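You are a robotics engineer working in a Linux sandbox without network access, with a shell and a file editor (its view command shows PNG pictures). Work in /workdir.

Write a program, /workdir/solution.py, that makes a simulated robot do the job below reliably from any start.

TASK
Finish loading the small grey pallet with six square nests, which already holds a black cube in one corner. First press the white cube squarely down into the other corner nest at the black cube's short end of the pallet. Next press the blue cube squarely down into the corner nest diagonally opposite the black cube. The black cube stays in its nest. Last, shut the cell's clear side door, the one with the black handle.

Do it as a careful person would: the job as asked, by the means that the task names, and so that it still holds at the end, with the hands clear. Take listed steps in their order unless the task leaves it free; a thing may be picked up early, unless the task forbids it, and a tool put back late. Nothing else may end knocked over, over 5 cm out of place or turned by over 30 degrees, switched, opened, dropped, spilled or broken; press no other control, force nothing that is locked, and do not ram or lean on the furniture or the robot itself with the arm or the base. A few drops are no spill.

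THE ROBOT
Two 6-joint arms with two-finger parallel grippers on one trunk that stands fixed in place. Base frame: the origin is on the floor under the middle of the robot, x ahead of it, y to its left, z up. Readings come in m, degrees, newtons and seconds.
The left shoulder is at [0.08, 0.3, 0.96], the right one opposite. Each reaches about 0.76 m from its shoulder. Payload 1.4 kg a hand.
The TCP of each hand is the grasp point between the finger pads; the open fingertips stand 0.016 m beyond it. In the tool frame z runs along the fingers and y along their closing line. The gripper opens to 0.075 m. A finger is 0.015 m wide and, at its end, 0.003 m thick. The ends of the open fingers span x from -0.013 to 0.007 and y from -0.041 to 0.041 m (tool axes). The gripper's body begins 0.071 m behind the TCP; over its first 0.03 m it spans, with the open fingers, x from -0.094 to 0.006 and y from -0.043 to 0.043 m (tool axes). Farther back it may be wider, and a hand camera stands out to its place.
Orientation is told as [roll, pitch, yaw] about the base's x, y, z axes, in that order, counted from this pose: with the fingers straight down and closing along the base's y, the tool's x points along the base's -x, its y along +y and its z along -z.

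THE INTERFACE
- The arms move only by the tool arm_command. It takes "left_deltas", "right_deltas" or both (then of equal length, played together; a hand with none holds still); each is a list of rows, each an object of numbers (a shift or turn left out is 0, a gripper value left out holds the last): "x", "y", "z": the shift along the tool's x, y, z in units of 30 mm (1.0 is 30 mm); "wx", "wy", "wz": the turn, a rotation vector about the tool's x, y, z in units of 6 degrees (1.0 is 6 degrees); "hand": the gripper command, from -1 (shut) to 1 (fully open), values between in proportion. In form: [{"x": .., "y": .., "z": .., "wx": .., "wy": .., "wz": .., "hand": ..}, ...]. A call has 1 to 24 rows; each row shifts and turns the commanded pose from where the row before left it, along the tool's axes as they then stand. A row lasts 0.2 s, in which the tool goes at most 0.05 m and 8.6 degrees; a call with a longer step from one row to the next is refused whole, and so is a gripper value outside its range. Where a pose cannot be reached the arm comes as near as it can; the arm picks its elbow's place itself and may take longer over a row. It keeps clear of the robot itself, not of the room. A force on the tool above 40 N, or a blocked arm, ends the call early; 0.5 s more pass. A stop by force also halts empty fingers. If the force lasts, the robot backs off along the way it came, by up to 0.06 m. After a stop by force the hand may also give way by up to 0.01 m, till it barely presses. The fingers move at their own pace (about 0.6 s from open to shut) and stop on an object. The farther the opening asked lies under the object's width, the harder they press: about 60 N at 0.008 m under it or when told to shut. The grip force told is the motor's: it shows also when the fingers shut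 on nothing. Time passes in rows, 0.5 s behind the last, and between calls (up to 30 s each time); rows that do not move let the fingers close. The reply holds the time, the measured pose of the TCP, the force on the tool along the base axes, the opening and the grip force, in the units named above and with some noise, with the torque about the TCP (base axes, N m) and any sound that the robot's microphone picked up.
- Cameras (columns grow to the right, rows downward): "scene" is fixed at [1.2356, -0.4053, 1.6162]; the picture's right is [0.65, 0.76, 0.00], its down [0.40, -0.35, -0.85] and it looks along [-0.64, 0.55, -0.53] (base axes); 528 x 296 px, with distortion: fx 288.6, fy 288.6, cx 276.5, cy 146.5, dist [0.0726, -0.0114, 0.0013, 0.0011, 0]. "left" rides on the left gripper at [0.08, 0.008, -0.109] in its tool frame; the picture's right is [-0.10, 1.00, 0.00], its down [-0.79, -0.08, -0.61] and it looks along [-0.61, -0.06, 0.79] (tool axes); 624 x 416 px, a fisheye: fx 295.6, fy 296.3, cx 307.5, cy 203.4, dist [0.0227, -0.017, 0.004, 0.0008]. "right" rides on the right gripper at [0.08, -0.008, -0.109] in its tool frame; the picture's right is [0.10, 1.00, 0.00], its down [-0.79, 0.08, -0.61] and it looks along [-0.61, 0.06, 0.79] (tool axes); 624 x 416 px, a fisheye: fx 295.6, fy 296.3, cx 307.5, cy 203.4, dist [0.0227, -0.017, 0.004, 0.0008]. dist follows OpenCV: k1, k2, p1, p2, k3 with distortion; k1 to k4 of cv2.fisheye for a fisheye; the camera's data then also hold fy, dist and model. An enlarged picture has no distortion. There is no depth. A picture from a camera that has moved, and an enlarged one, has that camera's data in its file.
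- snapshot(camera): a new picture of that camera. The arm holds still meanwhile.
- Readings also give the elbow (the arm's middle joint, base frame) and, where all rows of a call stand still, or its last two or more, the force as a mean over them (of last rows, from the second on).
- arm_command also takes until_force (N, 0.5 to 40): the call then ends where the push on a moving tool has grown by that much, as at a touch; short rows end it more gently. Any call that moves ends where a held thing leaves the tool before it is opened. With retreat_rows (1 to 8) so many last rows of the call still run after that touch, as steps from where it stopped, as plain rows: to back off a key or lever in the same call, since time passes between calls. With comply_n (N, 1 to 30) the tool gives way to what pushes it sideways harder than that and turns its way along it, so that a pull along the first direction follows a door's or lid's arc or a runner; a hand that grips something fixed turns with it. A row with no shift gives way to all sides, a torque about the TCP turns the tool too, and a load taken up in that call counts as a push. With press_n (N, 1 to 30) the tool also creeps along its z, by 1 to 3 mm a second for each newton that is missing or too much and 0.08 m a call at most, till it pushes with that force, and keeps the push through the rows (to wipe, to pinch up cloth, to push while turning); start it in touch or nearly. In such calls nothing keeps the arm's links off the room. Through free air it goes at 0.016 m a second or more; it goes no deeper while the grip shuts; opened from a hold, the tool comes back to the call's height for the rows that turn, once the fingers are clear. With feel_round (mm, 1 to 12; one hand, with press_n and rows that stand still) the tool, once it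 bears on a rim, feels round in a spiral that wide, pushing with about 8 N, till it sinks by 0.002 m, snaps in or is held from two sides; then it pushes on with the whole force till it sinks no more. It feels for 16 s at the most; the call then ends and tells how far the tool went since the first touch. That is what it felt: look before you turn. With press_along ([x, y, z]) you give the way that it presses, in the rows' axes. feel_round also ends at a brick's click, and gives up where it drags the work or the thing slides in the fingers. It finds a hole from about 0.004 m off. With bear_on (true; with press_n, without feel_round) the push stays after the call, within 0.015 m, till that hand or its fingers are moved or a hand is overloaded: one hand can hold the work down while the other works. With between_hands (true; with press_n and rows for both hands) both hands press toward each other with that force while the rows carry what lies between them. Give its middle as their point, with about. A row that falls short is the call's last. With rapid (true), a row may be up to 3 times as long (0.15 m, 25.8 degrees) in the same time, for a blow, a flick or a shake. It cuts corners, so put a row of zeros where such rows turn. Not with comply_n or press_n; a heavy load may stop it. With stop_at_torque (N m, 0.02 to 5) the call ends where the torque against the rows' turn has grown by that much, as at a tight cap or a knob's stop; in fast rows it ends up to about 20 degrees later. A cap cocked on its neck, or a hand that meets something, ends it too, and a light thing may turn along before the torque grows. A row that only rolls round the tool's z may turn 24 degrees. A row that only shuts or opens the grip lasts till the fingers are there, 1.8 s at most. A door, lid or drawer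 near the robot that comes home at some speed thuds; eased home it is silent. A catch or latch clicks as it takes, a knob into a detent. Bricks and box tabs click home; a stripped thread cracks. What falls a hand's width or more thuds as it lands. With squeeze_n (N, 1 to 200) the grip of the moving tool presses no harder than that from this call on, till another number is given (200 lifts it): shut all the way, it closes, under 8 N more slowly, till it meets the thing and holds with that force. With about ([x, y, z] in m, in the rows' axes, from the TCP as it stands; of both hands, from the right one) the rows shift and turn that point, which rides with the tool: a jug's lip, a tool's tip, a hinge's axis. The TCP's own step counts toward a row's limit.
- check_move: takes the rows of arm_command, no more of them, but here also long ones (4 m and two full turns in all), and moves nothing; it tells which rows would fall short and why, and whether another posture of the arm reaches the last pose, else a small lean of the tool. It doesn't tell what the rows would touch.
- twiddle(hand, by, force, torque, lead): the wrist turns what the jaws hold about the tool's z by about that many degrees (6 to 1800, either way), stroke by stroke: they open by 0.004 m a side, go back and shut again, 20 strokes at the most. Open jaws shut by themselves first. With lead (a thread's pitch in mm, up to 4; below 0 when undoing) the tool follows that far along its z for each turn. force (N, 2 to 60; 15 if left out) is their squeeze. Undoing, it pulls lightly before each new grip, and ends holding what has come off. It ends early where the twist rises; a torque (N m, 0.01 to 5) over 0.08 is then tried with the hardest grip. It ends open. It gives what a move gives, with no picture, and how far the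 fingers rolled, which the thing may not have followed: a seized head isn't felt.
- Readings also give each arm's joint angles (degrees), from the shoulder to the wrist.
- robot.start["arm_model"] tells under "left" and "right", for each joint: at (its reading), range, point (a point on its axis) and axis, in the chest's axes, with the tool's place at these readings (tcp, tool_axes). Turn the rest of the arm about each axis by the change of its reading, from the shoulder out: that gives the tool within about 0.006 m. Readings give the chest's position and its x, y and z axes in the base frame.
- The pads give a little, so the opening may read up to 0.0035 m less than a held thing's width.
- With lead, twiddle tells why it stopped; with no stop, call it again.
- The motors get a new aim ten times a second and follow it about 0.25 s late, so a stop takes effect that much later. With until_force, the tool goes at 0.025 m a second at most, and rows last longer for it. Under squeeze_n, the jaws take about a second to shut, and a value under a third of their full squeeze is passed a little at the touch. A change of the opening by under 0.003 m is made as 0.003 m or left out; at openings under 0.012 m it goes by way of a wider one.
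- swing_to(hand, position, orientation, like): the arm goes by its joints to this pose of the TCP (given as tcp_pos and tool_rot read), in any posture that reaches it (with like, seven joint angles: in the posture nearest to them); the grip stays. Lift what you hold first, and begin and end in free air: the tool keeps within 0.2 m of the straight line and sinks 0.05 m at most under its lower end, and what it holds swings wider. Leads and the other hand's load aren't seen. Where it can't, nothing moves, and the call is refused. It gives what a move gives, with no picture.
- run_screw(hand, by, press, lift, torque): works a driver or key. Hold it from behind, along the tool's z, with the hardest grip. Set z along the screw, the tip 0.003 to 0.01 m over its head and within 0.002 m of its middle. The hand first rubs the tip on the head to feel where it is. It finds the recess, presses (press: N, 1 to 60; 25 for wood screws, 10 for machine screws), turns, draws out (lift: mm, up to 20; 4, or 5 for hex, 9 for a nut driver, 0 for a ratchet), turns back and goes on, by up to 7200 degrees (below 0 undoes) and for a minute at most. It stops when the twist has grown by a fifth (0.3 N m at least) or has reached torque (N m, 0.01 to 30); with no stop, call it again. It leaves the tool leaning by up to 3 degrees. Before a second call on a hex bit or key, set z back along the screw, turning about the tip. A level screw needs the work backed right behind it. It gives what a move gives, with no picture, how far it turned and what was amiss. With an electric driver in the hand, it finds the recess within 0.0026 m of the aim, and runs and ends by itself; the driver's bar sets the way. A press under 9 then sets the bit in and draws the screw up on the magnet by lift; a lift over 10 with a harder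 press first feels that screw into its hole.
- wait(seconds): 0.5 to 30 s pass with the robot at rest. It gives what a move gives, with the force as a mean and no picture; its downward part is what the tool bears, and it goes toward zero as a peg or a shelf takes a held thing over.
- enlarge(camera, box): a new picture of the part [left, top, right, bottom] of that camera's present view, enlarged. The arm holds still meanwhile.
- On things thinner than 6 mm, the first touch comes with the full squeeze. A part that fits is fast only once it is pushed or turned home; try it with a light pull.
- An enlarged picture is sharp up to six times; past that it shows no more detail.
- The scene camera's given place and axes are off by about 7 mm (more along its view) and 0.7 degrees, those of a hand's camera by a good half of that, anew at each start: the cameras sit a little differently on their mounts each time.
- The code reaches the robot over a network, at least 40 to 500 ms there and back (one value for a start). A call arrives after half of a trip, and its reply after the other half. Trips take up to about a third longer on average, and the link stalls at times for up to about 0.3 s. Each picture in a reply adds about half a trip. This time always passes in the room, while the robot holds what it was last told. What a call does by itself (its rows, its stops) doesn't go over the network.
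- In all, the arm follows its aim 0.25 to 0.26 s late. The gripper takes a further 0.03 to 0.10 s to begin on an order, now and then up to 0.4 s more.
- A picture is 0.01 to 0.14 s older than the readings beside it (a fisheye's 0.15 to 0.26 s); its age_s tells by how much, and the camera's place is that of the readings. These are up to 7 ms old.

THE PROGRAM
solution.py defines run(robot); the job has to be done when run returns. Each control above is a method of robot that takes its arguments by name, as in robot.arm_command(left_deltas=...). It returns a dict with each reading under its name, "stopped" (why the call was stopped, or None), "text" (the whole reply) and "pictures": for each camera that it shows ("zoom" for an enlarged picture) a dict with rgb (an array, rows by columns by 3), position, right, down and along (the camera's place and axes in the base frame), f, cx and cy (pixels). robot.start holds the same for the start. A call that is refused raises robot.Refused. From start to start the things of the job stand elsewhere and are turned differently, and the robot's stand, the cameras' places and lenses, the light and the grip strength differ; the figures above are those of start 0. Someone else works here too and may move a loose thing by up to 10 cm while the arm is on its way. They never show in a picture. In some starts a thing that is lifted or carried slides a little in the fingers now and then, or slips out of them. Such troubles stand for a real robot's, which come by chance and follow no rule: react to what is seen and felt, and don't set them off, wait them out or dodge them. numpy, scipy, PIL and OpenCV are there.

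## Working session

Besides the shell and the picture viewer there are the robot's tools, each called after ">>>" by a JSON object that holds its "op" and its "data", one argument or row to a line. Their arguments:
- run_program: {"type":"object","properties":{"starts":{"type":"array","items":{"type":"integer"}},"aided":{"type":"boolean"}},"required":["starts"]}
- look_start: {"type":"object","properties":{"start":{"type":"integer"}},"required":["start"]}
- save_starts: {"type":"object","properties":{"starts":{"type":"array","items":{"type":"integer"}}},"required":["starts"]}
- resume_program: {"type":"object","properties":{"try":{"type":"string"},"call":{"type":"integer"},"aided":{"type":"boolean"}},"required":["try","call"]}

Start 0 reads:
time_s: 0.0
left_tcp_pos: [0.3944, 0.2994, 0.8893]
left_tool_rot: [0.3, 0.7, -0.6]
left_wrist_force: [0.5, -0.4, 0.4]
left_wrist_torque: [0.02, 0.01, 0.01]
left_gripper_width: 0.0749
left_finger_force: 0.0
left_joint angles: [0.3, 26.5, 0.0, 92.6, 61.5, 90.3, -0.2]
left_elbow: [0.1981, 0.2989, 1.1961]
right_tcp_pos: [0.3965, -0.3014, 0.8841]
right_tool_rot: [-0.4, 0.2, 0.2]
right_wrist_force: [-0.2, -0.3, -0.3]
right_wrist_torque: [0.02, 0.0, 0.01]
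right_gripper_width: 0.0749
right_finger_force: 0.1
right_joint angles: [0.0, 26.8, 0.0, 93.3, 60.0, 90.4, -0.2]
right_elbow: [0.199, -0.3, 1.1958]
chest position: [0.0, -0.0, 0.9602]
chest axes: [[1.0, 0.0, 0.0], [0.0, 1.0, 0.0], [0.0, 0.0, 1.0]]
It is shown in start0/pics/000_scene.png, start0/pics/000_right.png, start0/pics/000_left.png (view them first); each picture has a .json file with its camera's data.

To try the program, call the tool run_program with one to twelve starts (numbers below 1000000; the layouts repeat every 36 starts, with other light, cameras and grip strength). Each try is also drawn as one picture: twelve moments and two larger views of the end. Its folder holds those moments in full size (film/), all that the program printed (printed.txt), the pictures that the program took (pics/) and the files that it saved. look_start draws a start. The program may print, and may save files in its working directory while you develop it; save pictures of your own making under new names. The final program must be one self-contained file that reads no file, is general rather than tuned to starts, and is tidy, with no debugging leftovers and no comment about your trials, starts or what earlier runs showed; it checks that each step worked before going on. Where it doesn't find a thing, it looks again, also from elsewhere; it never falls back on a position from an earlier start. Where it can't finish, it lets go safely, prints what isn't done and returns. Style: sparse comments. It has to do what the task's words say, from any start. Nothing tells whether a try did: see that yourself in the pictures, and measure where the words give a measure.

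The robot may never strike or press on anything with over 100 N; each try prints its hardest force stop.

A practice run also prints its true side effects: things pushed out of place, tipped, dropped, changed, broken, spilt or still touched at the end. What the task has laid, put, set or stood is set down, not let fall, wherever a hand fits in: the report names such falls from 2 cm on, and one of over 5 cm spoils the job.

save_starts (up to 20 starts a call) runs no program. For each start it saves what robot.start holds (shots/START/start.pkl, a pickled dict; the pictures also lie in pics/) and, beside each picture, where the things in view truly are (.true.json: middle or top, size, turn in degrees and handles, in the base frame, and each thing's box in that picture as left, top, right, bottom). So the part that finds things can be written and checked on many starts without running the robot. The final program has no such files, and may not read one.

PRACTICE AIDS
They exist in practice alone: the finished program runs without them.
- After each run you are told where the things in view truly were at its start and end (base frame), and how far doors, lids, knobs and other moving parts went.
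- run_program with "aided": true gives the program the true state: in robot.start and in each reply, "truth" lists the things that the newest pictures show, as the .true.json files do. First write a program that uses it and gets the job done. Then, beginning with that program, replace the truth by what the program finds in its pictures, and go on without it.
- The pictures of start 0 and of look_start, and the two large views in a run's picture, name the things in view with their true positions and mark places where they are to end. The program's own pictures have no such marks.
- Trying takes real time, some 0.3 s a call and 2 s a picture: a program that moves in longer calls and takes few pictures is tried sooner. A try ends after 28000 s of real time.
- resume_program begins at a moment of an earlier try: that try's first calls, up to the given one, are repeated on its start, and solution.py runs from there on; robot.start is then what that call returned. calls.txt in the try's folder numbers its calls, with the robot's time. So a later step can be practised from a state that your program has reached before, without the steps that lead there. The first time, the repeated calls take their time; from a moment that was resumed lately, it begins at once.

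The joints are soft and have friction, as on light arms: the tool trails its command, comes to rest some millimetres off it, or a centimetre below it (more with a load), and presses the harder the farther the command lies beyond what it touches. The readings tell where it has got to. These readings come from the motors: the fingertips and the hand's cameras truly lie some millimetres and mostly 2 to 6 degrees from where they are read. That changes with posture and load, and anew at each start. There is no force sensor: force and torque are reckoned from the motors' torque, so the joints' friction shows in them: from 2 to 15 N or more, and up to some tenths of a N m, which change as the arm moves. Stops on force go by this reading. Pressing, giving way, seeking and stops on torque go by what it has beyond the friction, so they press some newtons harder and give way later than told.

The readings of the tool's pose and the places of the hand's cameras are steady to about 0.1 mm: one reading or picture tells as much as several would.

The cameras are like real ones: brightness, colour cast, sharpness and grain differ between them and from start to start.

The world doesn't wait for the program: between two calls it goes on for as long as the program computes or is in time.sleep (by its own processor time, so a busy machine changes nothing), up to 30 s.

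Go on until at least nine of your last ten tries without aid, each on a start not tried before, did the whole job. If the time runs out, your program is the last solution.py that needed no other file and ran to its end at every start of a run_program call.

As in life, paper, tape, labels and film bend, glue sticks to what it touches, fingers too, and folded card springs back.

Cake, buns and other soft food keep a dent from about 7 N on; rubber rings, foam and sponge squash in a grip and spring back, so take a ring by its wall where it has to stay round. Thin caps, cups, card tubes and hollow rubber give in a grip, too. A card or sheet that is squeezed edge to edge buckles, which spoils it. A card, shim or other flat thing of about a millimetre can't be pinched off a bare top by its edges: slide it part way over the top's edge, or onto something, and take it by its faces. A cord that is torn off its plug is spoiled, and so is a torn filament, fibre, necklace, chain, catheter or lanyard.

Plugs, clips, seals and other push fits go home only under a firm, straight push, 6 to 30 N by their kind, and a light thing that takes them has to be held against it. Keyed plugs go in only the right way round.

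```bash
cd /workdir; ls -laR . | head -50; cat start0/pics/*.json; nproc; free -g; python3 -c "import numpy, scipy, cv2, PIL; print(numpy.__version__, scipy.__version__, cv2.__version__, PIL.__version__)"; pip list 2>/dev/null
```

```text
.:
total 16
drwxr-xr-x  4 agent agent 4096 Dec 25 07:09 .
drwxr-xr-x 22 root  root  4096 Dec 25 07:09 ..
drwxr-xr-x  2 agent agent 4096 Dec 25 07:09 pics
drwxr-xr-x  3 agent agent 4096 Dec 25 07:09 start0

./pics:
total 8
drwxr-xr-x 2 agent agent 4096 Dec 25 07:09 .
drwxr-xr-x 4 agent agent 4096 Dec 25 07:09 ..

./start0:
total 12
drwxr-xr-x 3 agent agent 4096 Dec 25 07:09 .
drwxr-xr-x 4 agent agent 4096 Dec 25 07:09 ..
drwxr-xr-x 2 agent agent 4096 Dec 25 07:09 pics

./start0/pics:
total 936
drwxr-xr-x 2 agent agent   4096 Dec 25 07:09 .
drwxr-xr-x 3 agent agent   4096 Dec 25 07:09 ..
-rw-r--r-- 1 agent agent    271 Jan  1  1970 000_left.json
-rw-r--r-- 1 agent agent 372503 Jan  1  1970 000_left.png
-rw-r--r-- 1 agent agent    274 Jan  1  1970 000_right.json
-rw-r--r-- 1 agent agent 342221 Jan  1  1970 000_right.png
-rw-r--r-- 1 agent agent    275 Jan  1  1970 000_scene.json
-rw-r--r-- 1 agent agent 217591 Jan  1  1970 000_scene.png
{"position": [0.3163, 0.307, 0.9996], "right": [0.1074, 0.9942, 0.0047], "down": [0.7935, -0.0885, 0.6022], "along": [0.5991, -0.061, -0.7984], "f": 295.6, "cx": 307.5, "cy": 203.4, "fy": 296.3, "dist": [0.0227, -0.017, 0.004, 0.0008], "model": "fisheye", "age_s": 0.193}{"position": [0.3167, -0.3086, 0.9934], "right": [-0.1005, 0.9949, -0.0074], "down": [0.7886, 0.0841, 0.6091], "along": [0.6066, 0.0554, -0.7931], "f": 295.6, "cx": 307.5, "cy": 203.4, "fy": 296.3, "dist": [0.0227, -0.017, 0.004, 0.0008], "model": "fisheye", "age_s": 0.178}{"position": [1.2356, -0.4053, 1.6162], "right": [0.6528, 0.7575, 0.0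], "down": [0.4026, -0.3469, -0.8471], "along": [-0.6417, 0.553, -0.5314], "f": 288.6, "cx": 276.5, "cy": 146.5, "fy": 288.6, "dist": [0.0726, -0.0114, 0.0013, 0.0011, 0], "model": "radial", "age_s": 0.084}2
               total        used        free      shared  buff/cache   available
Mem:               3           0           3           0           0           3
Swap:              0           0           0
2.3.5 1.16.1 4.12.0 12.3.0
```

View /workdir/start0/pics/000_scene.png

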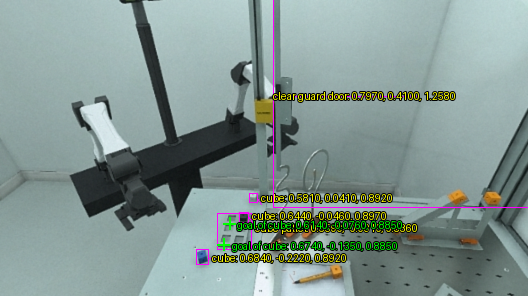

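View /workdir/start0/pics/000_right.png

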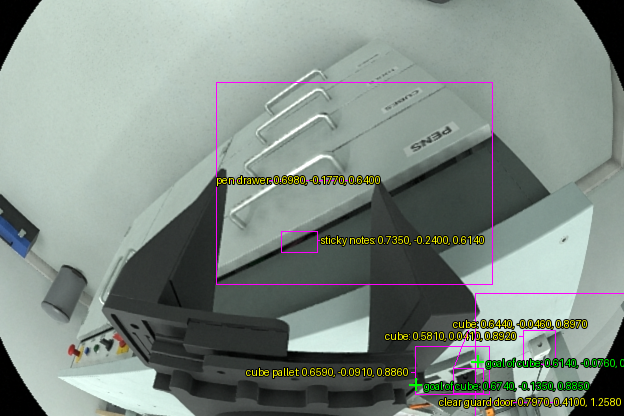

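View /workdir/start0/pics/000_left.png

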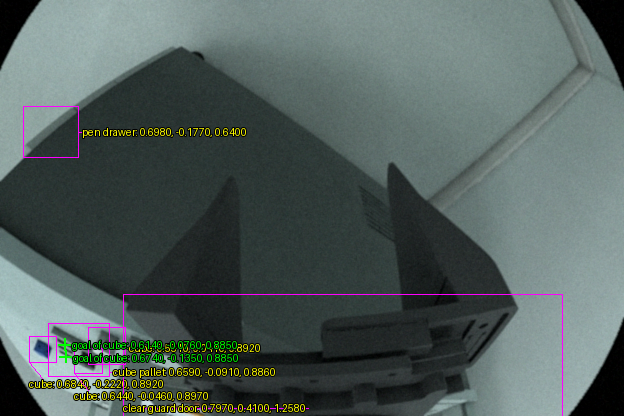

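>>> {"op": "save_starts", "data": {
  "starts": [0,1,2,3,4,5,6,7,8,9,10,11,12,13,14,15,16,17,18,19]
}}

```text
shots/0: start.pkl, pics/000_scene.true.json, pics/000_right.true.json, pics/000_left.true.json
shots/1: start.pkl, pics/000_scene.true.json, pics/000_right.true.json, pics/000_left.true.json
shots/2: start.pkl, pics/000_scene.true.json, pics/000_right.true.json, pics/000_left.true.json
shots/3: start.pkl, pics/000_scene.true.json, pics/000_right.true.json, pics/000_left.true.json
shots/4: start.pkl, pics/000_scene.true.json, pics/000_right.true.json, pics/000_left.true.json
shots/5: start.pkl, pics/000_scene.true.json, pics/000_right.true.json, pics/000_left.true.json
shots/6: start.pkl, pics/000_scene.true.json, pics/000_right.true.json, pics/000_left.true.json
shots/7: start.pkl, pics/000_scene.true.json, pics/000_right.true.json, pics/000_left.true.json
shots/8: start.pkl, pics/000_scene.true.json, pics/000_right.true.json, pics/000_left.true.json
shots/9: start.pkl, pics/000_scene.true.json, pics/000_right.true.json, pics/000_left.true.json
shots/10: start.pkl, pics/000_scene.true.json, pics/000_right.true.json, pics/000_left.true.json
shots/11: start.pkl, pics/000_scene.true.json, pics/000_right.true.json, pics/000_left.true.json
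shots/12: start.pkl, pics/000_scene.true.json, pics/000_right.true.json, pics/000_left.true.json
shots/13: start.pkl, pics/000_scene.true.json, pics/000_right.true.json, pics/000_left.true.json
shots/14: start.pkl, pics/000_scene.true.json, pics/000_right.true.json, pics/000_left.true.json
shots/15: start.pkl, pics/000_scene.true.json, pics/000_right.true.json, pics/000_left.true.json
shots/16: start.pkl, pics/000_scene.true.json, pics/000_right.true.json, pics/000_left.true.json
shots/17: start.pkl, pics/000_scene.true.json, pics/000_right.true.json, pics/000_left.true.json
shots/18: start.pkl, pics/000_scene.true.json, pics/000_right.true.json, pics/000_left.true.json
shots/19: start.pkl, pics/000_scene.true.json, pics/000_right.true.json, pics/000_left.true.json
```

>>> {"op": "look_start", "data": {
  "start": 1
}}

```text
time_s: 0.0
left_tcp_pos: [0.399, 0.2978, 0.8854]
left_tool_rot: [-0.5, -0.5, -0.5]
left_wrist_force: [-0.4, -0.2, 0.1]
left_wrist_torque: [-0.03, -0.02, 0.02]
left_gripper_width: 0.075
left_finger_force: 0.2
left_joint angles: [0.2, 26.7, 0.0, 93.1, 59.7, 89.5, -0.4]
left_elbow: [0.1991, 0.3001, 1.1961]
right_tcp_pos: [0.3941, -0.2996, 0.8841]
right_tool_rot: [-0.4, 0.7, 0.6]
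right_wrist_force: [-0.4, -0.1, -0.4]
right_wrist_torque: [-0.01, 0.04, 0.01]
right_gripper_width: 0.075
right_finger_force: 0.2
right_joint angles: [0.3, 26.9, 0.0, 93.4, 60.5, 90.4, -0.3]
right_elbow: [0.1991, -0.2991, 1.195]
chest position: [0.0, -0.0002, 0.9599]
chest axes: [[1.0, 0.0, 0.0], [0.0, 1.0, 0.0], [0.0, 0.0, 1.0]]
pictures: runs/002_start1/pics/000_scene.png, runs/002_start1/pics/000_right.png, runs/002_start1/pics/000_left.png
```

```bash
cd /workdir; ls shots/0 shots/0/pics; cat shots/0/pics/000_scene.true.json; echo; cat shots/0/pics/000_right.true.json; echo; python3 -c "
import pickle
d=pickle.load(open('shots/0/start.pkl','rb'))
for k,v in d.items():
    if k=='pictures':
        for c,p in v.items(): print(c,{a:(b if a!='rgb' else b.shape) for a,b in p.items()})
    else: print(k,':',v)
"
```

```text
shots/0:
pics
start.pkl

shots/0/pics:
000_left.json
000_left.png
000_left.true.json
000_right.json
000_right.png
000_right.true.json
000_scene.json
000_scene.png
000_scene.true.json
{"time_s": 0.0, "things": [{"name": "cube", "centre": [0.581, 0.041, 0.892], "size": [0.025, 0.025, 0.025], "yaw": -48.0, "tilt": 0, "foot_top_z": [0.88, 0.905], "box": [249, 193, 257, 202]}, {"name": "pallet front left nest", "top": [0.614, -0.076, 0.885], "size": [0.027, 0.027], "yaw": -45.0}, {"name": "cube", "centre": [0.684, -0.222, 0.892], "size": [0.025, 0.025, 0.025], "yaw": -18.0, "tilt": 0, "foot_top_z": [0.88, 0.905], "box": [196, 249, 208, 264]}, {"name": "pallet front right nest", "top": [0.674, -0.135, 0.885], "size": [0.027, 0.027], "yaw": -45.0}, {"name": "clear guard door", "centre": [0.797, 0.41, 1.258], "handles": [[0.518, 0.279, 1.2]], "moves": "turns", "axis": [0.0, 0.0, -1.0], "pivot": [1.122, 0.62, 0.88], "now": 12.0, "shut_open": [0.0, 95.0], "box":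 [273, -11, 559, 207]}, {"name": "cube pallet", "centre": [0.659, -0.091, 0.886], "size": [0.13, 0.088, 0.012], "yaw": -45.0, "tilt": 0, "foot_top_z": [0.88, 0.892], "box": [217, 213, 251, 249]}, {"name": "cube", "centre": [0.644, -0.046, 0.897], "size": [0.025, 0.025, 0.025], "yaw": -45.0, "tilt": 0, "foot_top_z": [0.885, 0.91], "box": [239, 212, 248, 222]}, {"name": "pen drawer", "centre": [0.698, -0.177, 0.64], "handles": [[0.555, -0.322, 0.659]], "moves": "slides", "axis": [-0.71, -0.71, 0.0], "now": 0.0, "shut_open": [0.0, 0.4]}, {"name": "sticky notes", "centre": [0.735, -0.24, 0.614], "size": [0.076, 0.076, 0.01], "yaw": -40.0, "tilt": 0, "foot_top_z": [0.609, 0.619]}]}
{"time_s": 0.0, "things": [{"name": "cube", "centre": [0.581, 0.041, 0.892], "size": [0.025, 0.025, 0.025], "yaw": -48.0, "tilt": 0, "foot_top_z": [0.88, 0.905], "box": [523, 330, 555, 364]}, {"name": "pallet front left nest", "top": [0.614, -0.076, 0.885], "size": [0.027, 0.027], "yaw": -45.0}, {"name": "cube", "centre": [0.684, -0.222, 0.892], "size": [0.025, 0.025, 0.025], "yaw": -18.0, "tilt": 0, "foot_top_z": [0.88, 0.905]}, {"name": "pallet front right nest", "top": [0.674, -0.135, 0.885], "size": [0.027, 0.027], "yaw": -45.0}, {"name": "clear guard door", "centre": [0.797, 0.41, 1.258], "handles": [[0.518, 0.279, 1.2]], "moves": "turns", "axis": [0.0, 0.0, -1.0], "pivot": [1.122, 0.62, 0.88], "now": 12.0, "shut_open": [0.0, 95.0], "box": [475, 293, 639, 516]}, {"name": "cube pallet", "centre": [0.659, -0.091, 0.886], "size": [0.13, 0.088, 0.012], "yaw": -45.0, "tilt": 0, "foot_top_z": [0.88, 0.892], "box": [415, 346, 489, 394]}, {"name": "cube", "centre": [0.644, -0.046, 0.897], "size": [0.025, 0.025, 0.025], "yaw": -45.0, "tilt": 0, "foot_top_z": [0.885, 0.91], "box": [453, 368, 483, 393]},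 {"name": "pen drawer", "centre": [0.698, -0.177, 0.64], "handles": [[0.555, -0.322, 0.659]], "moves": "slides", "axis": [-0.71, -0.71, 0.0], "now": 0.0, "shut_open": [0.0, 0.4], "box": [216, 82, 492, 284]}, {"name": "sticky notes", "centre": [0.735, -0.24, 0.614], "size": [0.076, 0.076, 0.01], "yaw": -40.0, "tilt": 0, "foot_top_z": [0.609, 0.619], "box": [281, 231, 317, 252]}]}
stopped : None
text : time_s: 0.0
left_tcp_pos: [0.3944, 0.2994, 0.8893]
left_tool_rot: [0.3, 0.7, -0.6]
left_wrist_force: [0.5, -0.4, 0.4]
left_wrist_torque: [0.02, 0.01, 0.01]
left_gripper_width: 0.0749
left_finger_force: 0.0
left_joint angles: [0.3, 26.5, 0.0, 92.6, 61.5, 90.3, -0.2]
left_elbow: [0.1981, 0.2989, 1.1961]
right_tcp_pos: [0.3965, -0.3014, 0.8841]
right_tool_rot: [-0.4, 0.2, 0.2]
right_wrist_force: [-0.2, -0.3, -0.3]
right_wrist_torque: [0.02, 0.0, 0.01]
right_gripper_width: 0.0749
right_finger_force: 0.1
right_joint angles: [0.0, 26.8, 0.0, 93.3, 60.0, 90.4, -0.2]
right_elbow: [0.199, -0.3, 1.1958]
chest position: [0.0, -0.0, 0.9602]
chest axes: [[1.0, 0.0, 0.0], [0.0, 1.0, 0.0], [0.0, 0.0, 1.0]]
time_s : 0.0
left_tcp_pos : [0.3944, 0.2994, 0.8893]
left_tool_rot : [0.3, 0.7, -0.6]
left_wrist_force : [0.5, -0.4, 0.4]
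left_wrist_torque : [0.02, 0.01, 0.01]
left_gripper_width : 0.0749
left_finger_force : 0.0
left_joint angles : [0.3, 26.5, 0.0, 92.6, 61.5, 90.3, -0.2]
left_elbow : [0.1981, 0.2989, 1.1961]
right_tcp_pos : [0.3965, -0.3014, 0.8841]
right_tool_rot : [-0.4, 0.2, 0.2]
right_wrist_force : [-0.2, -0.3, -0.3]
right_wrist_torque : [0.02, 0.0, 0.01]
right_gripper_width : 0.0749
right_finger_force : 0.1
right_joint angles : [0.0, 26.8, 0.0, 93.3, 60.0, 90.4, -0.2]
right_elbow : [0.199, -0.3, 1.1958]
chest position : [0.0, -0.0, 0.9602]
chest axes : [[1.0, 0.0, 0.0], [0.0, 1.0, 0.0], [0.0, 0.0, 1.0]]
scene {'position': array([ 1.2356, -0.4053,  1.6162]), 'right': array([0.6528, 0.7575, 0.    ]), 'down': array([ 0.4026, -0.3469, -0.8471]), 'along': array([-0.6417,  0.553 , -0.5314]), 'f': 288.6, 'cx': 276.5, 'cy': 146.5, 'fy': 288.6, 'dist': array([ 0.0726, -0.0114,  0.0013,  0.0011,  0.    ]), 'model': 'radial', 'age_s': 0.084, 'rgb': (296, 528, 3)}
right {'position': array([ 0.3167, -0.3086,  0.9934]), 'right': array([-0.1005,  0.9949, -0.0074]), 'down': array([0.7886, 0.0841, 0.6091]), 'along': array([ 0.6066,  0.0554, -0.7931]), 'f': 295.6, 'cx': 307.5, 'cy': 203.4, 'fy': 296.3, 'dist': array([ 0.0227, -0.017 ,  0.004 ,  0.0008]), 'model': 'fisheye', 'age_s': 0.178, 'rgb': (416, 624, 3)}
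left {'position': array([0.3163, 0.307 , 0.9996]), 'right': array([0.1074, 0.9942, 0.0047]), 'down': array([ 0.7935, -0.0885,  0.6022]), 'along': array([ 0.5991, -0.061 , -0.7984]), 'f': 295.6, 'cx': 307.5, 'cy': 203.4, 'fy': 296.3, 'dist': array([ 0.0227, -0.017 ,  0.004 ,  0.0008]), 'model': 'fisheye', 'age_s': 0.193, 'rgb': (416, 624, 3)}
arm_model : {'left': {'at': [0.32, 26.53, 0.0, 92.64, 61.48, 90.32, -0.24], 'range': [[-148.0, 173.0], [-88.0, 118.0], [0.0, 0.0], [2.0, 175.0], [-88.0, 88.0], [2.0, 178.0], [-118.0, 118.0]], 'point': [[0.06, 0.3, -0.0409], [0.08, 0.2999, 0.0], [0.08, 0.2999, 0.0], [0.1979, 0.2992, 0.2362], [0.4411, 0.2979, 0.1691], [0.4797, 0.2977, 0.0947], [0.4398, 0.2981, 0.0598]], 'axis': [[0.0, 0.0, -1.0], [0.0056, 1.0, 0.0], [0.0, 0.0, 0.0], [0.0056, 1.0, 0.0], [0.0056, 1.0, 0.0], [0.9999, -0.0056, -0.0115], [0.0115, -0.0056, 0.9999]], 'slides': [False, False, False, False, False, False, False], 'tcp': [0.3943, 0.2993, -0.0706], 'tool_axes': [[-0.9999, 0.0098, 0.0115], [0.0099, 0.9999, 0.0055], [-0.0115, 0.0056, -0.9999]]}, 'right': {'at': [0.02, 26.83, 0.0, 93.31, 60.0, 90.45, -0.17], 'range': [[-148.0, 173.0], [-88.0, 118.0], [0.0, 0.0], [2.0, 175.0], [-88.0, 88.0], [2.0, 178.0], [-118.0, 118.0]], 'point': [[0.06, -0.3, -0.0409], [0.08, -0.3, 0.0], [0.08, -0.3, 0.0], [0.1992, -0.2999, 0.2356], [0.4412, -0.2998, 0.1644], [0.4805, -0.2998, 0.0903], [0.4409, -0.3001, 0.0551]], 'axis': [[0.0, 0.0, 1.0], [-0.0004, 1.0, 0.0], [0.0, 0.0, 0.0], [-0.0004, 1.0, 0.0], [-0.0004, 1.0, 0.0], [-1.0, -0.0004, 0.0026], [-0.0026, -0.0078, -1.0]], 'slides': [False, False, False, False, False, False, False], 'tcp': [0.3965, -0.3013, -0.0758], 'tool_axes': [[-1.0, -0.0034, 0.0026], [-0.0034, 1.0, -0.0078], [-0.0026, -0.0078, -1.0]]}}
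```

>>> {"op": "save_starts", "data": {
  "starts": [20,21,22,23,24,25,26,27,28,29,30,31,32,33,34,35]
}}

```text
shots/20: start.pkl, pics/000_scene.true.json, pics/000_right.true.json, pics/000_left.true.json
shots/21: start.pkl, pics/000_scene.true.json, pics/000_right.true.json, pics/000_left.true.json
shots/22: start.pkl, pics/000_scene.true.json, pics/000_right.true.json, pics/000_left.true.json
shots/23: start.pkl, pics/000_scene.true.json, pics/000_right.true.json, pics/000_left.true.json
shots/24: start.pkl, pics/000_scene.true.json, pics/000_right.true.json, pics/000_left.true.json
shots/25: start.pkl, pics/000_scene.true.json, pics/000_right.true.json, pics/000_left.true.json
shots/26: start.pkl, pics/000_scene.true.json, pics/000_right.true.json, pics/000_left.true.json
shots/27: start.pkl, pics/000_scene.true.json, pics/000_right.true.json, pics/000_left.true.json
shots/28: start.pkl, pics/000_scene.true.json, pics/000_right.true.json, pics/000_left.true.json
shots/29: start.pkl, pics/000_scene.true.json, pics/000_right.true.json, pics/000_left.true.json
shots/30: start.pkl, pics/000_scene.true.json, pics/000_right.true.json, pics/000_left.true.json
shots/31: start.pkl, pics/000_scene.true.json, pics/000_right.true.json, pics/000_left.true.json
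shots/32: start.pkl, pics/000_scene.true.json, pics/000_right.true.json, pics/000_left.true.json
shots/33: start.pkl, pics/000_scene.true.json, pics/000_right.true.json, pics/000_left.true.json
shots/34: start.pkl, pics/000_scene.true.json, pics/000_right.true.json, pics/000_left.true.json
shots/35: start.pkl, pics/000_scene.true.json, pics/000_right.true.json, pics/000_left.true.json
```

```bash
cd /workdir; mkdir -p dev; cat > dev/summ.py <<'E'
import json,pickle,numpy as np
for s in range(36):
    th={}
    seen=[]
    for c in ('scene','right','left'):
        for t in json.load(open(f'shots/{s}/pics/000_{c}.true.json'))['things']:
            key=(t['name'],tuple(t.get('centre',t.get('top'))))
            if key not in th: th[key]=t
    d=pickle.load(open(f'shots/{s}/start.pkl','rb'))
    print('==',s,'cam',d['pictures']['scene']['position'],d['pictures']['scene']['along'],d['pictures']['scene']['f'],d['pictures']['scene']['rgb'].shape, d['chest position'], d['left_tcp_pos'], d['right_tcp_pos'])
    for k,t in th.items():
        if 'door' in t['name']: print('   ',t['name'],t['centre'],t['handles'],t['pivot'],t['axis'],t['now'],t['shut_open'])
        elif 'cube' in t['name'] or 'nest' in t['name']: print('   ',t['name'],k[1],t['size'],t['yaw'])
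        else: print('   ',t['name'],k[1])
E
python3 dev/summ.py | head -150
```

```text
== 0 cam [ 1.2356 -0.4053  1.6162] [-0.6417  0.553  -0.5314] 288.6 (296, 528, 3) [0.0, -0.0, 0.9602] [0.3944, 0.2994, 0.8893] [0.3965, -0.3014, 0.8841]
    cube (0.581, 0.041, 0.892) [0.025, 0.025, 0.025] -48.0
    pallet front left nest (0.614, -0.076, 0.885) [0.027, 0.027] -45.0
    cube (0.684, -0.222, 0.892) [0.025, 0.025, 0.025] -18.0
    pallet front right nest (0.674, -0.135, 0.885) [0.027, 0.027] -45.0
    clear guard door [0.797, 0.41, 1.258] [[0.518, 0.279, 1.2]] [1.122, 0.62, 0.88] [0.0, 0.0, -1.0] 12.0 [0.0, 95.0]
    cube pallet (0.659, -0.091, 0.886) [0.13, 0.088, 0.012] -45.0
    cube (0.644, -0.046, 0.897) [0.025, 0.025, 0.025] -45.0
    pen drawer (0.698, -0.177, 0.64)
    sticky notes (0.735, -0.24, 0.614)
== 1 cam [ 0.2253 -0.3612  1.9059] [ 0.3835  0.4377 -0.8132] 340.6 (296, 528, 3) [0.0, -0.0002, 0.9599] [0.399, 0.2978, 0.8854] [0.3941, -0.2996, 0.8841]
    cube (0.635, -0.115, 0.892) [0.025, 0.025, 0.025] -8.0
    pallet front left nest (0.637, -0.228, 0.885) [0.027, 0.027] -45.0
    cube (0.736, -0.347, 0.892) [0.025, 0.025, 0.025] 132.0
    pallet front right nest (0.697, -0.288, 0.885) [0.027, 0.027] -45.0
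    clear guard door [0.868, 0.269, 1.258] [[0.589, 0.138, 1.2]] [1.193, 0.479, 0.88] [0.0, 0.0, -1.0] 12.0 [0.0, 95.0]
    cube (0.667, -0.199, 0.897) [0.025, 0.025, 0.025] -45.0
    cube pallet (0.682, -0.243, 0.886) [0.13, 0.088, 0.012] -45.0
    pen drawer (0.769, -0.318, 0.64)
== 2 cam [ 0.0745 -0.5507  1.8124] [ 0.4574  0.4934 -0.7398] 284.3 (296, 528, 3) [-0.0, 0.0001, 0.9599] [0.3971, 0.3013, 0.8863] [0.3069, -0.3002, 0.8848]
    cube (0.543, -0.218, 0.892) [0.025, 0.025, 0.025] 13.0
    pallet front left nest (0.566, -0.298, 0.885) [0.027, 0.027] -45.0
    cube (0.704, -0.477, 0.892) [0.025, 0.025, 0.025] -10.0
    pallet front right nest (0.625, -0.358, 0.885) [0.027, 0.027] -45.0
    clear guard door [0.797, 0.198, 1.258] [[0.518, 0.067, 1.2]] [1.122, 0.408, 0.88] [0.0, 0.0, -1.0] 12.0 [0.0, 95.0]
    cube (0.595, -0.269, 0.897) [0.025, 0.025, 0.025] -45.0
    cube pallet (0.61, -0.313, 0.886) [0.13, 0.088, 0.012] -45.0
== 3 cam [ 0.2005 -0.5419  1.7764] [ 0.3139  0.6215 -0.7177] 239.8 (296, 528, 3) [-0.0002, -0.0001, 0.9599] [0.3986, 0.3022, 0.8849] [0.3949, -0.3, 0.8845]
    cube (0.538, 0.001, 0.892) [0.025, 0.025, 0.025] -102.0
    pallet front left nest (0.598, -0.092, 0.885) [0.027, 0.027] -45.0
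    cube (0.723, -0.276, 0.892) [0.025, 0.025, 0.025] 73.0
    pallet front right nest (0.658, -0.151, 0.885) [0.027, 0.027] -45.0
    clear guard door [0.797, 0.41, 1.258] [[0.518, 0.279, 1.2]] [1.122, 0.62, 0.88] [0.0, 0.0, -1.0] 12.0 [0.0, 95.0]
    cube pallet (0.643, -0.107, 0.886) [0.13, 0.088, 0.012] -45.0
    cube (0.628, -0.062, 0.897) [0.025, 0.025, 0.025] -45.0
    pen (0.569, -0.074, 0.615)
    pen drawer (0.698, -0.177, 0.64)
    sticky notes (0.735, -0.24, 0.614)
== 4 cam [ 0.1359 -0.5313  2.2269] [ 0.2825  0.446  -0.8493] 357.9 (296, 528, 3) [0.0001, 0.0, 0.9599] [0.3969, 0.2994, 0.8848] [0.3978, -0.3029, 0.8829]
    cube (0.553, -0.027, 0.892) [0.025, 0.025, 0.025] -67.0
    pallet front left nest (0.604, -0.086, 0.885) [0.027, 0.027] -45.0
    cube (0.697, -0.271, 0.892) [0.025, 0.025, 0.025] -174.0
    pallet front right nest (0.663, -0.146, 0.885) [0.027, 0.027] -45.0
    clear guard door [0.797, 0.41, 1.258] [[0.518, 0.279, 1.2]] [1.122, 0.62, 0.88] [0.0, 0.0, -1.0] 12.0 [0.0, 95.0]
    cube pallet (0.648, -0.101, 0.886) [0.13, 0.088, 0.012] -45.0
    cube (0.634, -0.057, 0.897) [0.025, 0.025, 0.025] -45.0
    pen drawer (0.698, -0.177, 0.64)
== 5 cam [ 0.19   -0.4378  1.8613] [ 0.3163  0.5179 -0.7948] 249.7 (296, 528, 3) [0.0001, -0.0001, 0.96] [0.398, 0.3029, 0.8853] [0.3978, -0.3026, 0.8842]
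    cube (0.57, -0.023, 0.892) [0.025, 0.025, 0.025] 69.0
    pallet front left nest (0.594, -0.115, 0.885) [0.027, 0.027] -45.0
    cube (0.695, -0.245, 0.892) [0.025, 0.025, 0.025] -5.0
    pallet front right nest (0.653, -0.174, 0.885) [0.027, 0.027] -45.0
    clear guard door [0.833, 0.375, 1.258] [[0.554, 0.244, 1.2]] [1.158, 0.585, 0.88] [0.0, 0.0, -1.0] 12.0 [0.0, 95.0]
    cube pallet (0.639, -0.129, 0.886) [0.13, 0.088, 0.012] -45.0
    cube (0.624, -0.085, 0.897) [0.025, 0.025, 0.025] -45.0
    pen drawer (0.733, -0.212, 0.64)
== 6 cam [ 1.1499 -0.6914  2.0422] [-0.4064  0.5832 -0.7034] 348.2 (296, 528, 3) [0.0001, 0.0003, 0.9599] [0.397, 0.3, 0.8855] [0.3977, -0.303, 0.8845]
    cube (0.503, -0.019, 0.892) [0.025, 0.025, 0.025] 62.0
    pallet front left nest (0.56, -0.081, 0.885) [0.027, 0.027] -45.0
    cube (0.707, -0.281, 0.892) [0.025, 0.025, 0.025] -68.0
    pallet front right nest (0.619, -0.14, 0.885) [0.027, 0.027] -45.0
    clear guard door [0.797, 0.41, 1.258] [[0.518, 0.279, 1.2]] [1.122, 0.62, 0.88] [0.0, 0.0, -1.0] 12.0 [0.0, 95.0]
    cube pallet (0.605, -0.095, 0.886) [0.13, 0.088, 0.012] -45.0
    cube (0.59, -0.051, 0.897) [0.025, 0.025, 0.025] -45.0
    pen (0.569, -0.074, 0.615)
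    pen drawer (0.698, -0.177, 0.64)
    sticky notes (0.735, -0.24, 0.614)
== 7 cam [ 0.1384 -0.7461  2.0691] [ 0.2821  0.6049 -0.7446] 346.2 (296, 528, 3) [-0.0001, 0.0, 0.9599] [0.3943, 0.299, 0.8893] [0.3968, -0.302, 0.8843]
    cube (0.544, 0.011, 0.892) [0.025, 0.025, 0.025] 122.0
    pallet front left nest (0.579, -0.111, 0.885) [0.027, 0.027] -45.0
    cube (0.74, -0.264, 0.892) [0.025, 0.025, 0.025] 170.0
    pallet front right nest (0.639, -0.17, 0.885) [0.027, 0.027] -45.0
    clear guard door [0.797, 0.41, 1.258] [[0.518, 0.279, 1.2]] [1.122, 0.62, 0.88] [0.0, 0.0, -1.0] 12.0 [0.0, 95.0]
    cube pallet (0.624, -0.126, 0.886) [0.13, 0.088, 0.012] -45.0
    cube (0.609, -0.081, 0.897) [0.025, 0.025, 0.025] -45.0
    pen (0.569, -0.074, 0.615)
    pen drawer (0.698, -0.177, 0.64)
    sticky notes (0.735, -0.24, 0.614)
== 8 cam [ 1.0738 -0.2458  1.9399] [-0.4337  0.3973 -0.8087] 255.0 (296, 528, 3) [-0.0001, 0.0, 0.96] [0.3976, 0.2995, 0.8858] [0.3989, -0.3027, 0.8844]
    cube (0.658, 0.073, 0.892) [0.025, 0.025, 0.025] 152.0
    pallet front left nest (0.608, -0.058, 0.885) [0.027, 0.027] -45.0
    cube (0.75, -0.249, 0.892) [0.025, 0.025, 0.025] 103.0
    pallet front right nest (0.668, -0.117, 0.885) [0.027, 0.027] -45.0
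    clear guard door [0.833, 0.446, 1.258] [[0.554, 0.315, 1.2]] [1.158, 0.655, 0.88] [0.0, 0.0, -1.0] 12.0 [0.0, 95.0]
    cube pallet (0.653, -0.073, 0.886) [0.13, 0.088, 0.012] -45.0
    cube (0.638, -0.028, 0.897) [0.025, 0.025, 0.025] -45.0
    pen drawer (0.733, -0.141, 0.64)
== 9 cam [ 0.0592 -0.4948  2.1949] [ 0.4062  0.4561 -0.7918] 399.7 (296, 528, 3) [-0.0, -0.0001, 0.96] [0.3974, 0.3024, 0.8856] [0.397, -0.3001, 0.8848]
    cube (0.628, -0.028, 0.892) [0.025, 0.025, 0.025] -2.0
    pallet front left nest (0.646, -0.115, 0.885) [0.027, 0.027] -45.0
    cube (0.75, -0.313, 0.892) [0.025, 0.025, 0.025] -33.0
    pallet front right nest (0.706, -0.174, 0.885) [0.027, 0.027] -45.0
    clear guard door [0.833, 0.375, 1.258] [[0.554, 0.244, 1.2]] [1.158, 0.585, 0.88] [0.0, 0.0, -1.0] 12.0 [0.0, 95.0]
    cube pallet (0.691, -0.129, 0.886) [0.13, 0.088, 0.012] -45.0
    cube (0.676, -0.085, 0.897) [0.025, 0.025, 0.025] -45.0
    pen drawer (0.733, -0.212, 0.64)
== 10 cam [ 0.0756 -0.4501  1.7729] [ 0.4905  0.5885 -0.6427] 335.3 (296, 528, 3) [0.0, -0.0001, 0.96] [0.3971, 0.2999, 0.8858] [0.3981, -0.3028, 0.8846]
    cube (0.607, 0.017, 0.892) [0.025, 0.025, 0.025] 44.0
    pallet front left nest (0.561, -0.082, 0.885) [0.027, 0.027] -45.0
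    cube (0.724, -0.283, 0.892) [0.025, 0.025, 0.025] -123.0
    pallet front right nest (0.621, -0.141, 0.885) [0.027, 0.027] -45.0
    clear guard door [0.797, 0.41, 1.258] [[0.518, 0.279, 1.2]] [1.122, 0.62, 0.88] [0.0, 0.0, -1.0] 12.0 [0.0, 95.0]
    cube pallet (0.606, -0.097, 0.886) [0.13, 0.088, 0.012] -45.0
    cube (0.591, -0.052, 0.897) [0.025, 0.025, 0.025] -45.0
    pen (0.569, -0.074, 0.615)
    pen drawer (0.698, -0.177, 0.64)
    sticky notes (0.735, -0.24, 0.614)
== 11 cam [ 0.2754 -0.5465  1.8121] [ 0.2524  0.6699 -0.6983] 292.7 (296, 528, 3) [-0.0001, 0.0, 0.9598] [0.3972, 0.2989, 0.8855] [0.3954, -0.3001, 0.8844]
    cube (0.556, 0.04, 0.892) [0.025, 0.025, 0.025] -96.0
    pallet front left nest (0.605, -0.086, 0.885) [0.027, 0.027] -45.0
    cube (0.719, -0.261, 0.892) [0.025, 0.025, 0.025] -35.0
    pallet front right nest (0.664, -0.145, 0.885) [0.027, 0.027] -45.0
    clear guard door [0.797, 0.41, 1.258] [[0.518, 0.279, 1.2]] [1.122, 0.62, 0.88] [0.0, 0.0, -1.0] 12.0 [0.0, 95.0]
    cube pallet (0.649, -0.1, 0.886) [0.13, 0.088, 0.012] -45.0
    cube (0.634, -0.056, 0.897) [0.025, 0.025, 0.025] -45.0
    pen (0.569, -0.074, 0.615)
    pen drawer (0.698, -0.177, 0.64)
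    sticky notes (0.735, -0.24, 0.614)
== 12 cam [ 0.0381 -0.4665  1.7217] [ 0.4845  0.5642 -0.6686] 247.2 (296, 528, 3) [-0.0001, -0.0001, 0.9599] [0.3975, 0.2996, 0.8857] [0.3997, -0.3006, 0.8846]
    cube (0.561, 0.011, 0.892) [0.025, 0.025, 0.025] 144.0
    pallet front left nest (0.607, -0.083, 0.885) [0.027, 0.027] -45.0
    cube (0.732, -0.265, 0.892) [0.025, 0.025, 0.025] 25.0
    pallet front right nest (0.667, -0.142, 0.885) [0.027, 0.027] -45.0
    clear guard door [0.797, 0.41, 1.258] [[0.518, 0.279, 1.2]] [1.122, 0.62, 0.88] [0.0, 0.0, -1.0] 12.0 [0.0, 95.0]
    cube pallet (0.652, -0.098, 0.886) [0.13, 0.088, 0.012] -45.0
    cube (0.637, -0.053, 0.897) [0.025, 0.025, 0.025] -45.0
    pen (0.569, -0.074, 0.615)
    pen drawer (0.698, -0.177, 0.64)
== 13 cam [1.2225 0.2054 1.8442] [-0.7168 -0.1409 -0.6829] 399.7 (296, 528, 3) [0.0, 0.0001, 0.9599] [0.3978, 0.2995, 0.8855] [0.3963, -0.2995, 0.8848]
    cube (0.53, -0.021, 0.892) [0.025, 0.025, 0.025] -47.0
    pallet front left nest (0.561, -0.082, 0.885) [0.027, 0.027] -45.0
    cube (0.713, -0.267, 0.892) [0.025, 0.025, 0.025] -82.0
    pallet front right nest (0.621, -0.141, 0.885) [0.027, 0.027] -45.0
    clear guard door [0.797, 0.41, 1.258] [[0.518, 0.279, 1.2]] [1.122, 0.62, 0.88] [0.0, 0.0, -1.0] 12.0 [0.0, 95.0]
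    cube pallet (0.606, -0.097, 0.886) [0.13, 0.088, 0.012] -45.0
    cube (0.591, -0.052, 0.897) [0.025, 0.025, 0.025] -45.0
    pen (0.569, -0.074, 0.615)
    pen drawer (0.698, -0.177, 0.64)
    sticky notes (0.735, -0.24, 0.614)
== 14 cam [0.4743 0.0762 2.1304] [ 0.1473  0.0357 -0.9884] 359.3 (296, 528, 3) [-0.0, -0.0001, 0.9601] [0.3979, 0.303, 0.886] [0.3973, -0.3026, 0.8844]
    cube (0.578, 0.027, 0.892) [0.025, 0.025, 0.025] -160.0
    pallet front left nest (0.592, -0.042, 0.885) [0.027, 0.027] -45.0
    cube (0.729, -0.21, 0.892) [0.025, 0.025, 0.025] 138.0
    pallet front right nest (0.651, -0.101, 0.885) [0.027, 0.027] -45.0
    clear guard door [0.833, 0.446, 1.258] [[0.554, 0.315, 1.2]] [1.158, 0.655, 0.88] [0.0, 0.0, -1.0] 12.0 [0.0, 95.0]
    cube pallet (0.636, -0.057, 0.886) [0.13, 0.088, 0.012] -45.0
    cube (0.622, -0.012, 0.897) [0.025, 0.025, 0.025] -45.0
    pen (0.605, -0.039, 0.615)
    pen drawer (0.733, -0.141, 0.64)
== 15 cam [1.2236 0.0178 1.8442] [-0.7144  0.1225 -0.689 ] 331.9 (296, 528, 3) [-0.0001, -0.0001, 0.96] [0.3979, 0.3031, 0.8852] [0.397, -0.3003, 0.8843]Traceback (most recent call last):
  File "/workdir/dev/summ.py", line 12, in <module>
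    if 'door' in t['name']: print('   ',t['name'],t['centre'],t['handles'],t['pivot'],t['axis'],t['now'],t['shut_open'])
                            ~~~~~^^^^^^^^^^^^^^^^^^^^^^^^^^^^^^^^^^^^^^^^^^^^^^^^^^^^^^^^^^^^^^^^^^^^^^^^^^^^^^^^^^^^^^^
BrokenPipeError: [Errno 32] Broken pipe
```

```bash
cd /workdir; cat > dev/mont.py <<'E'
import cv2,numpy as np,sys
for k in range(3):
    ims=[]
    for s in range(12*k,12*k+12):
        im=cv2.imread(f'shots/{s}/pics/000_scene.png'); im=cv2.resize(im,(528,296)); cv2.putText(im,str(s),(5,20),0,0.7,(0,0,255),2); ims.append(im)
    cv2.imwrite(f'dev/m{k}.png',np.vstack([np.hstack(ims[i*3:i*3+3]) for i in range(4)]))
E
python3 dev/mont.py
```

```text
(no output)
```

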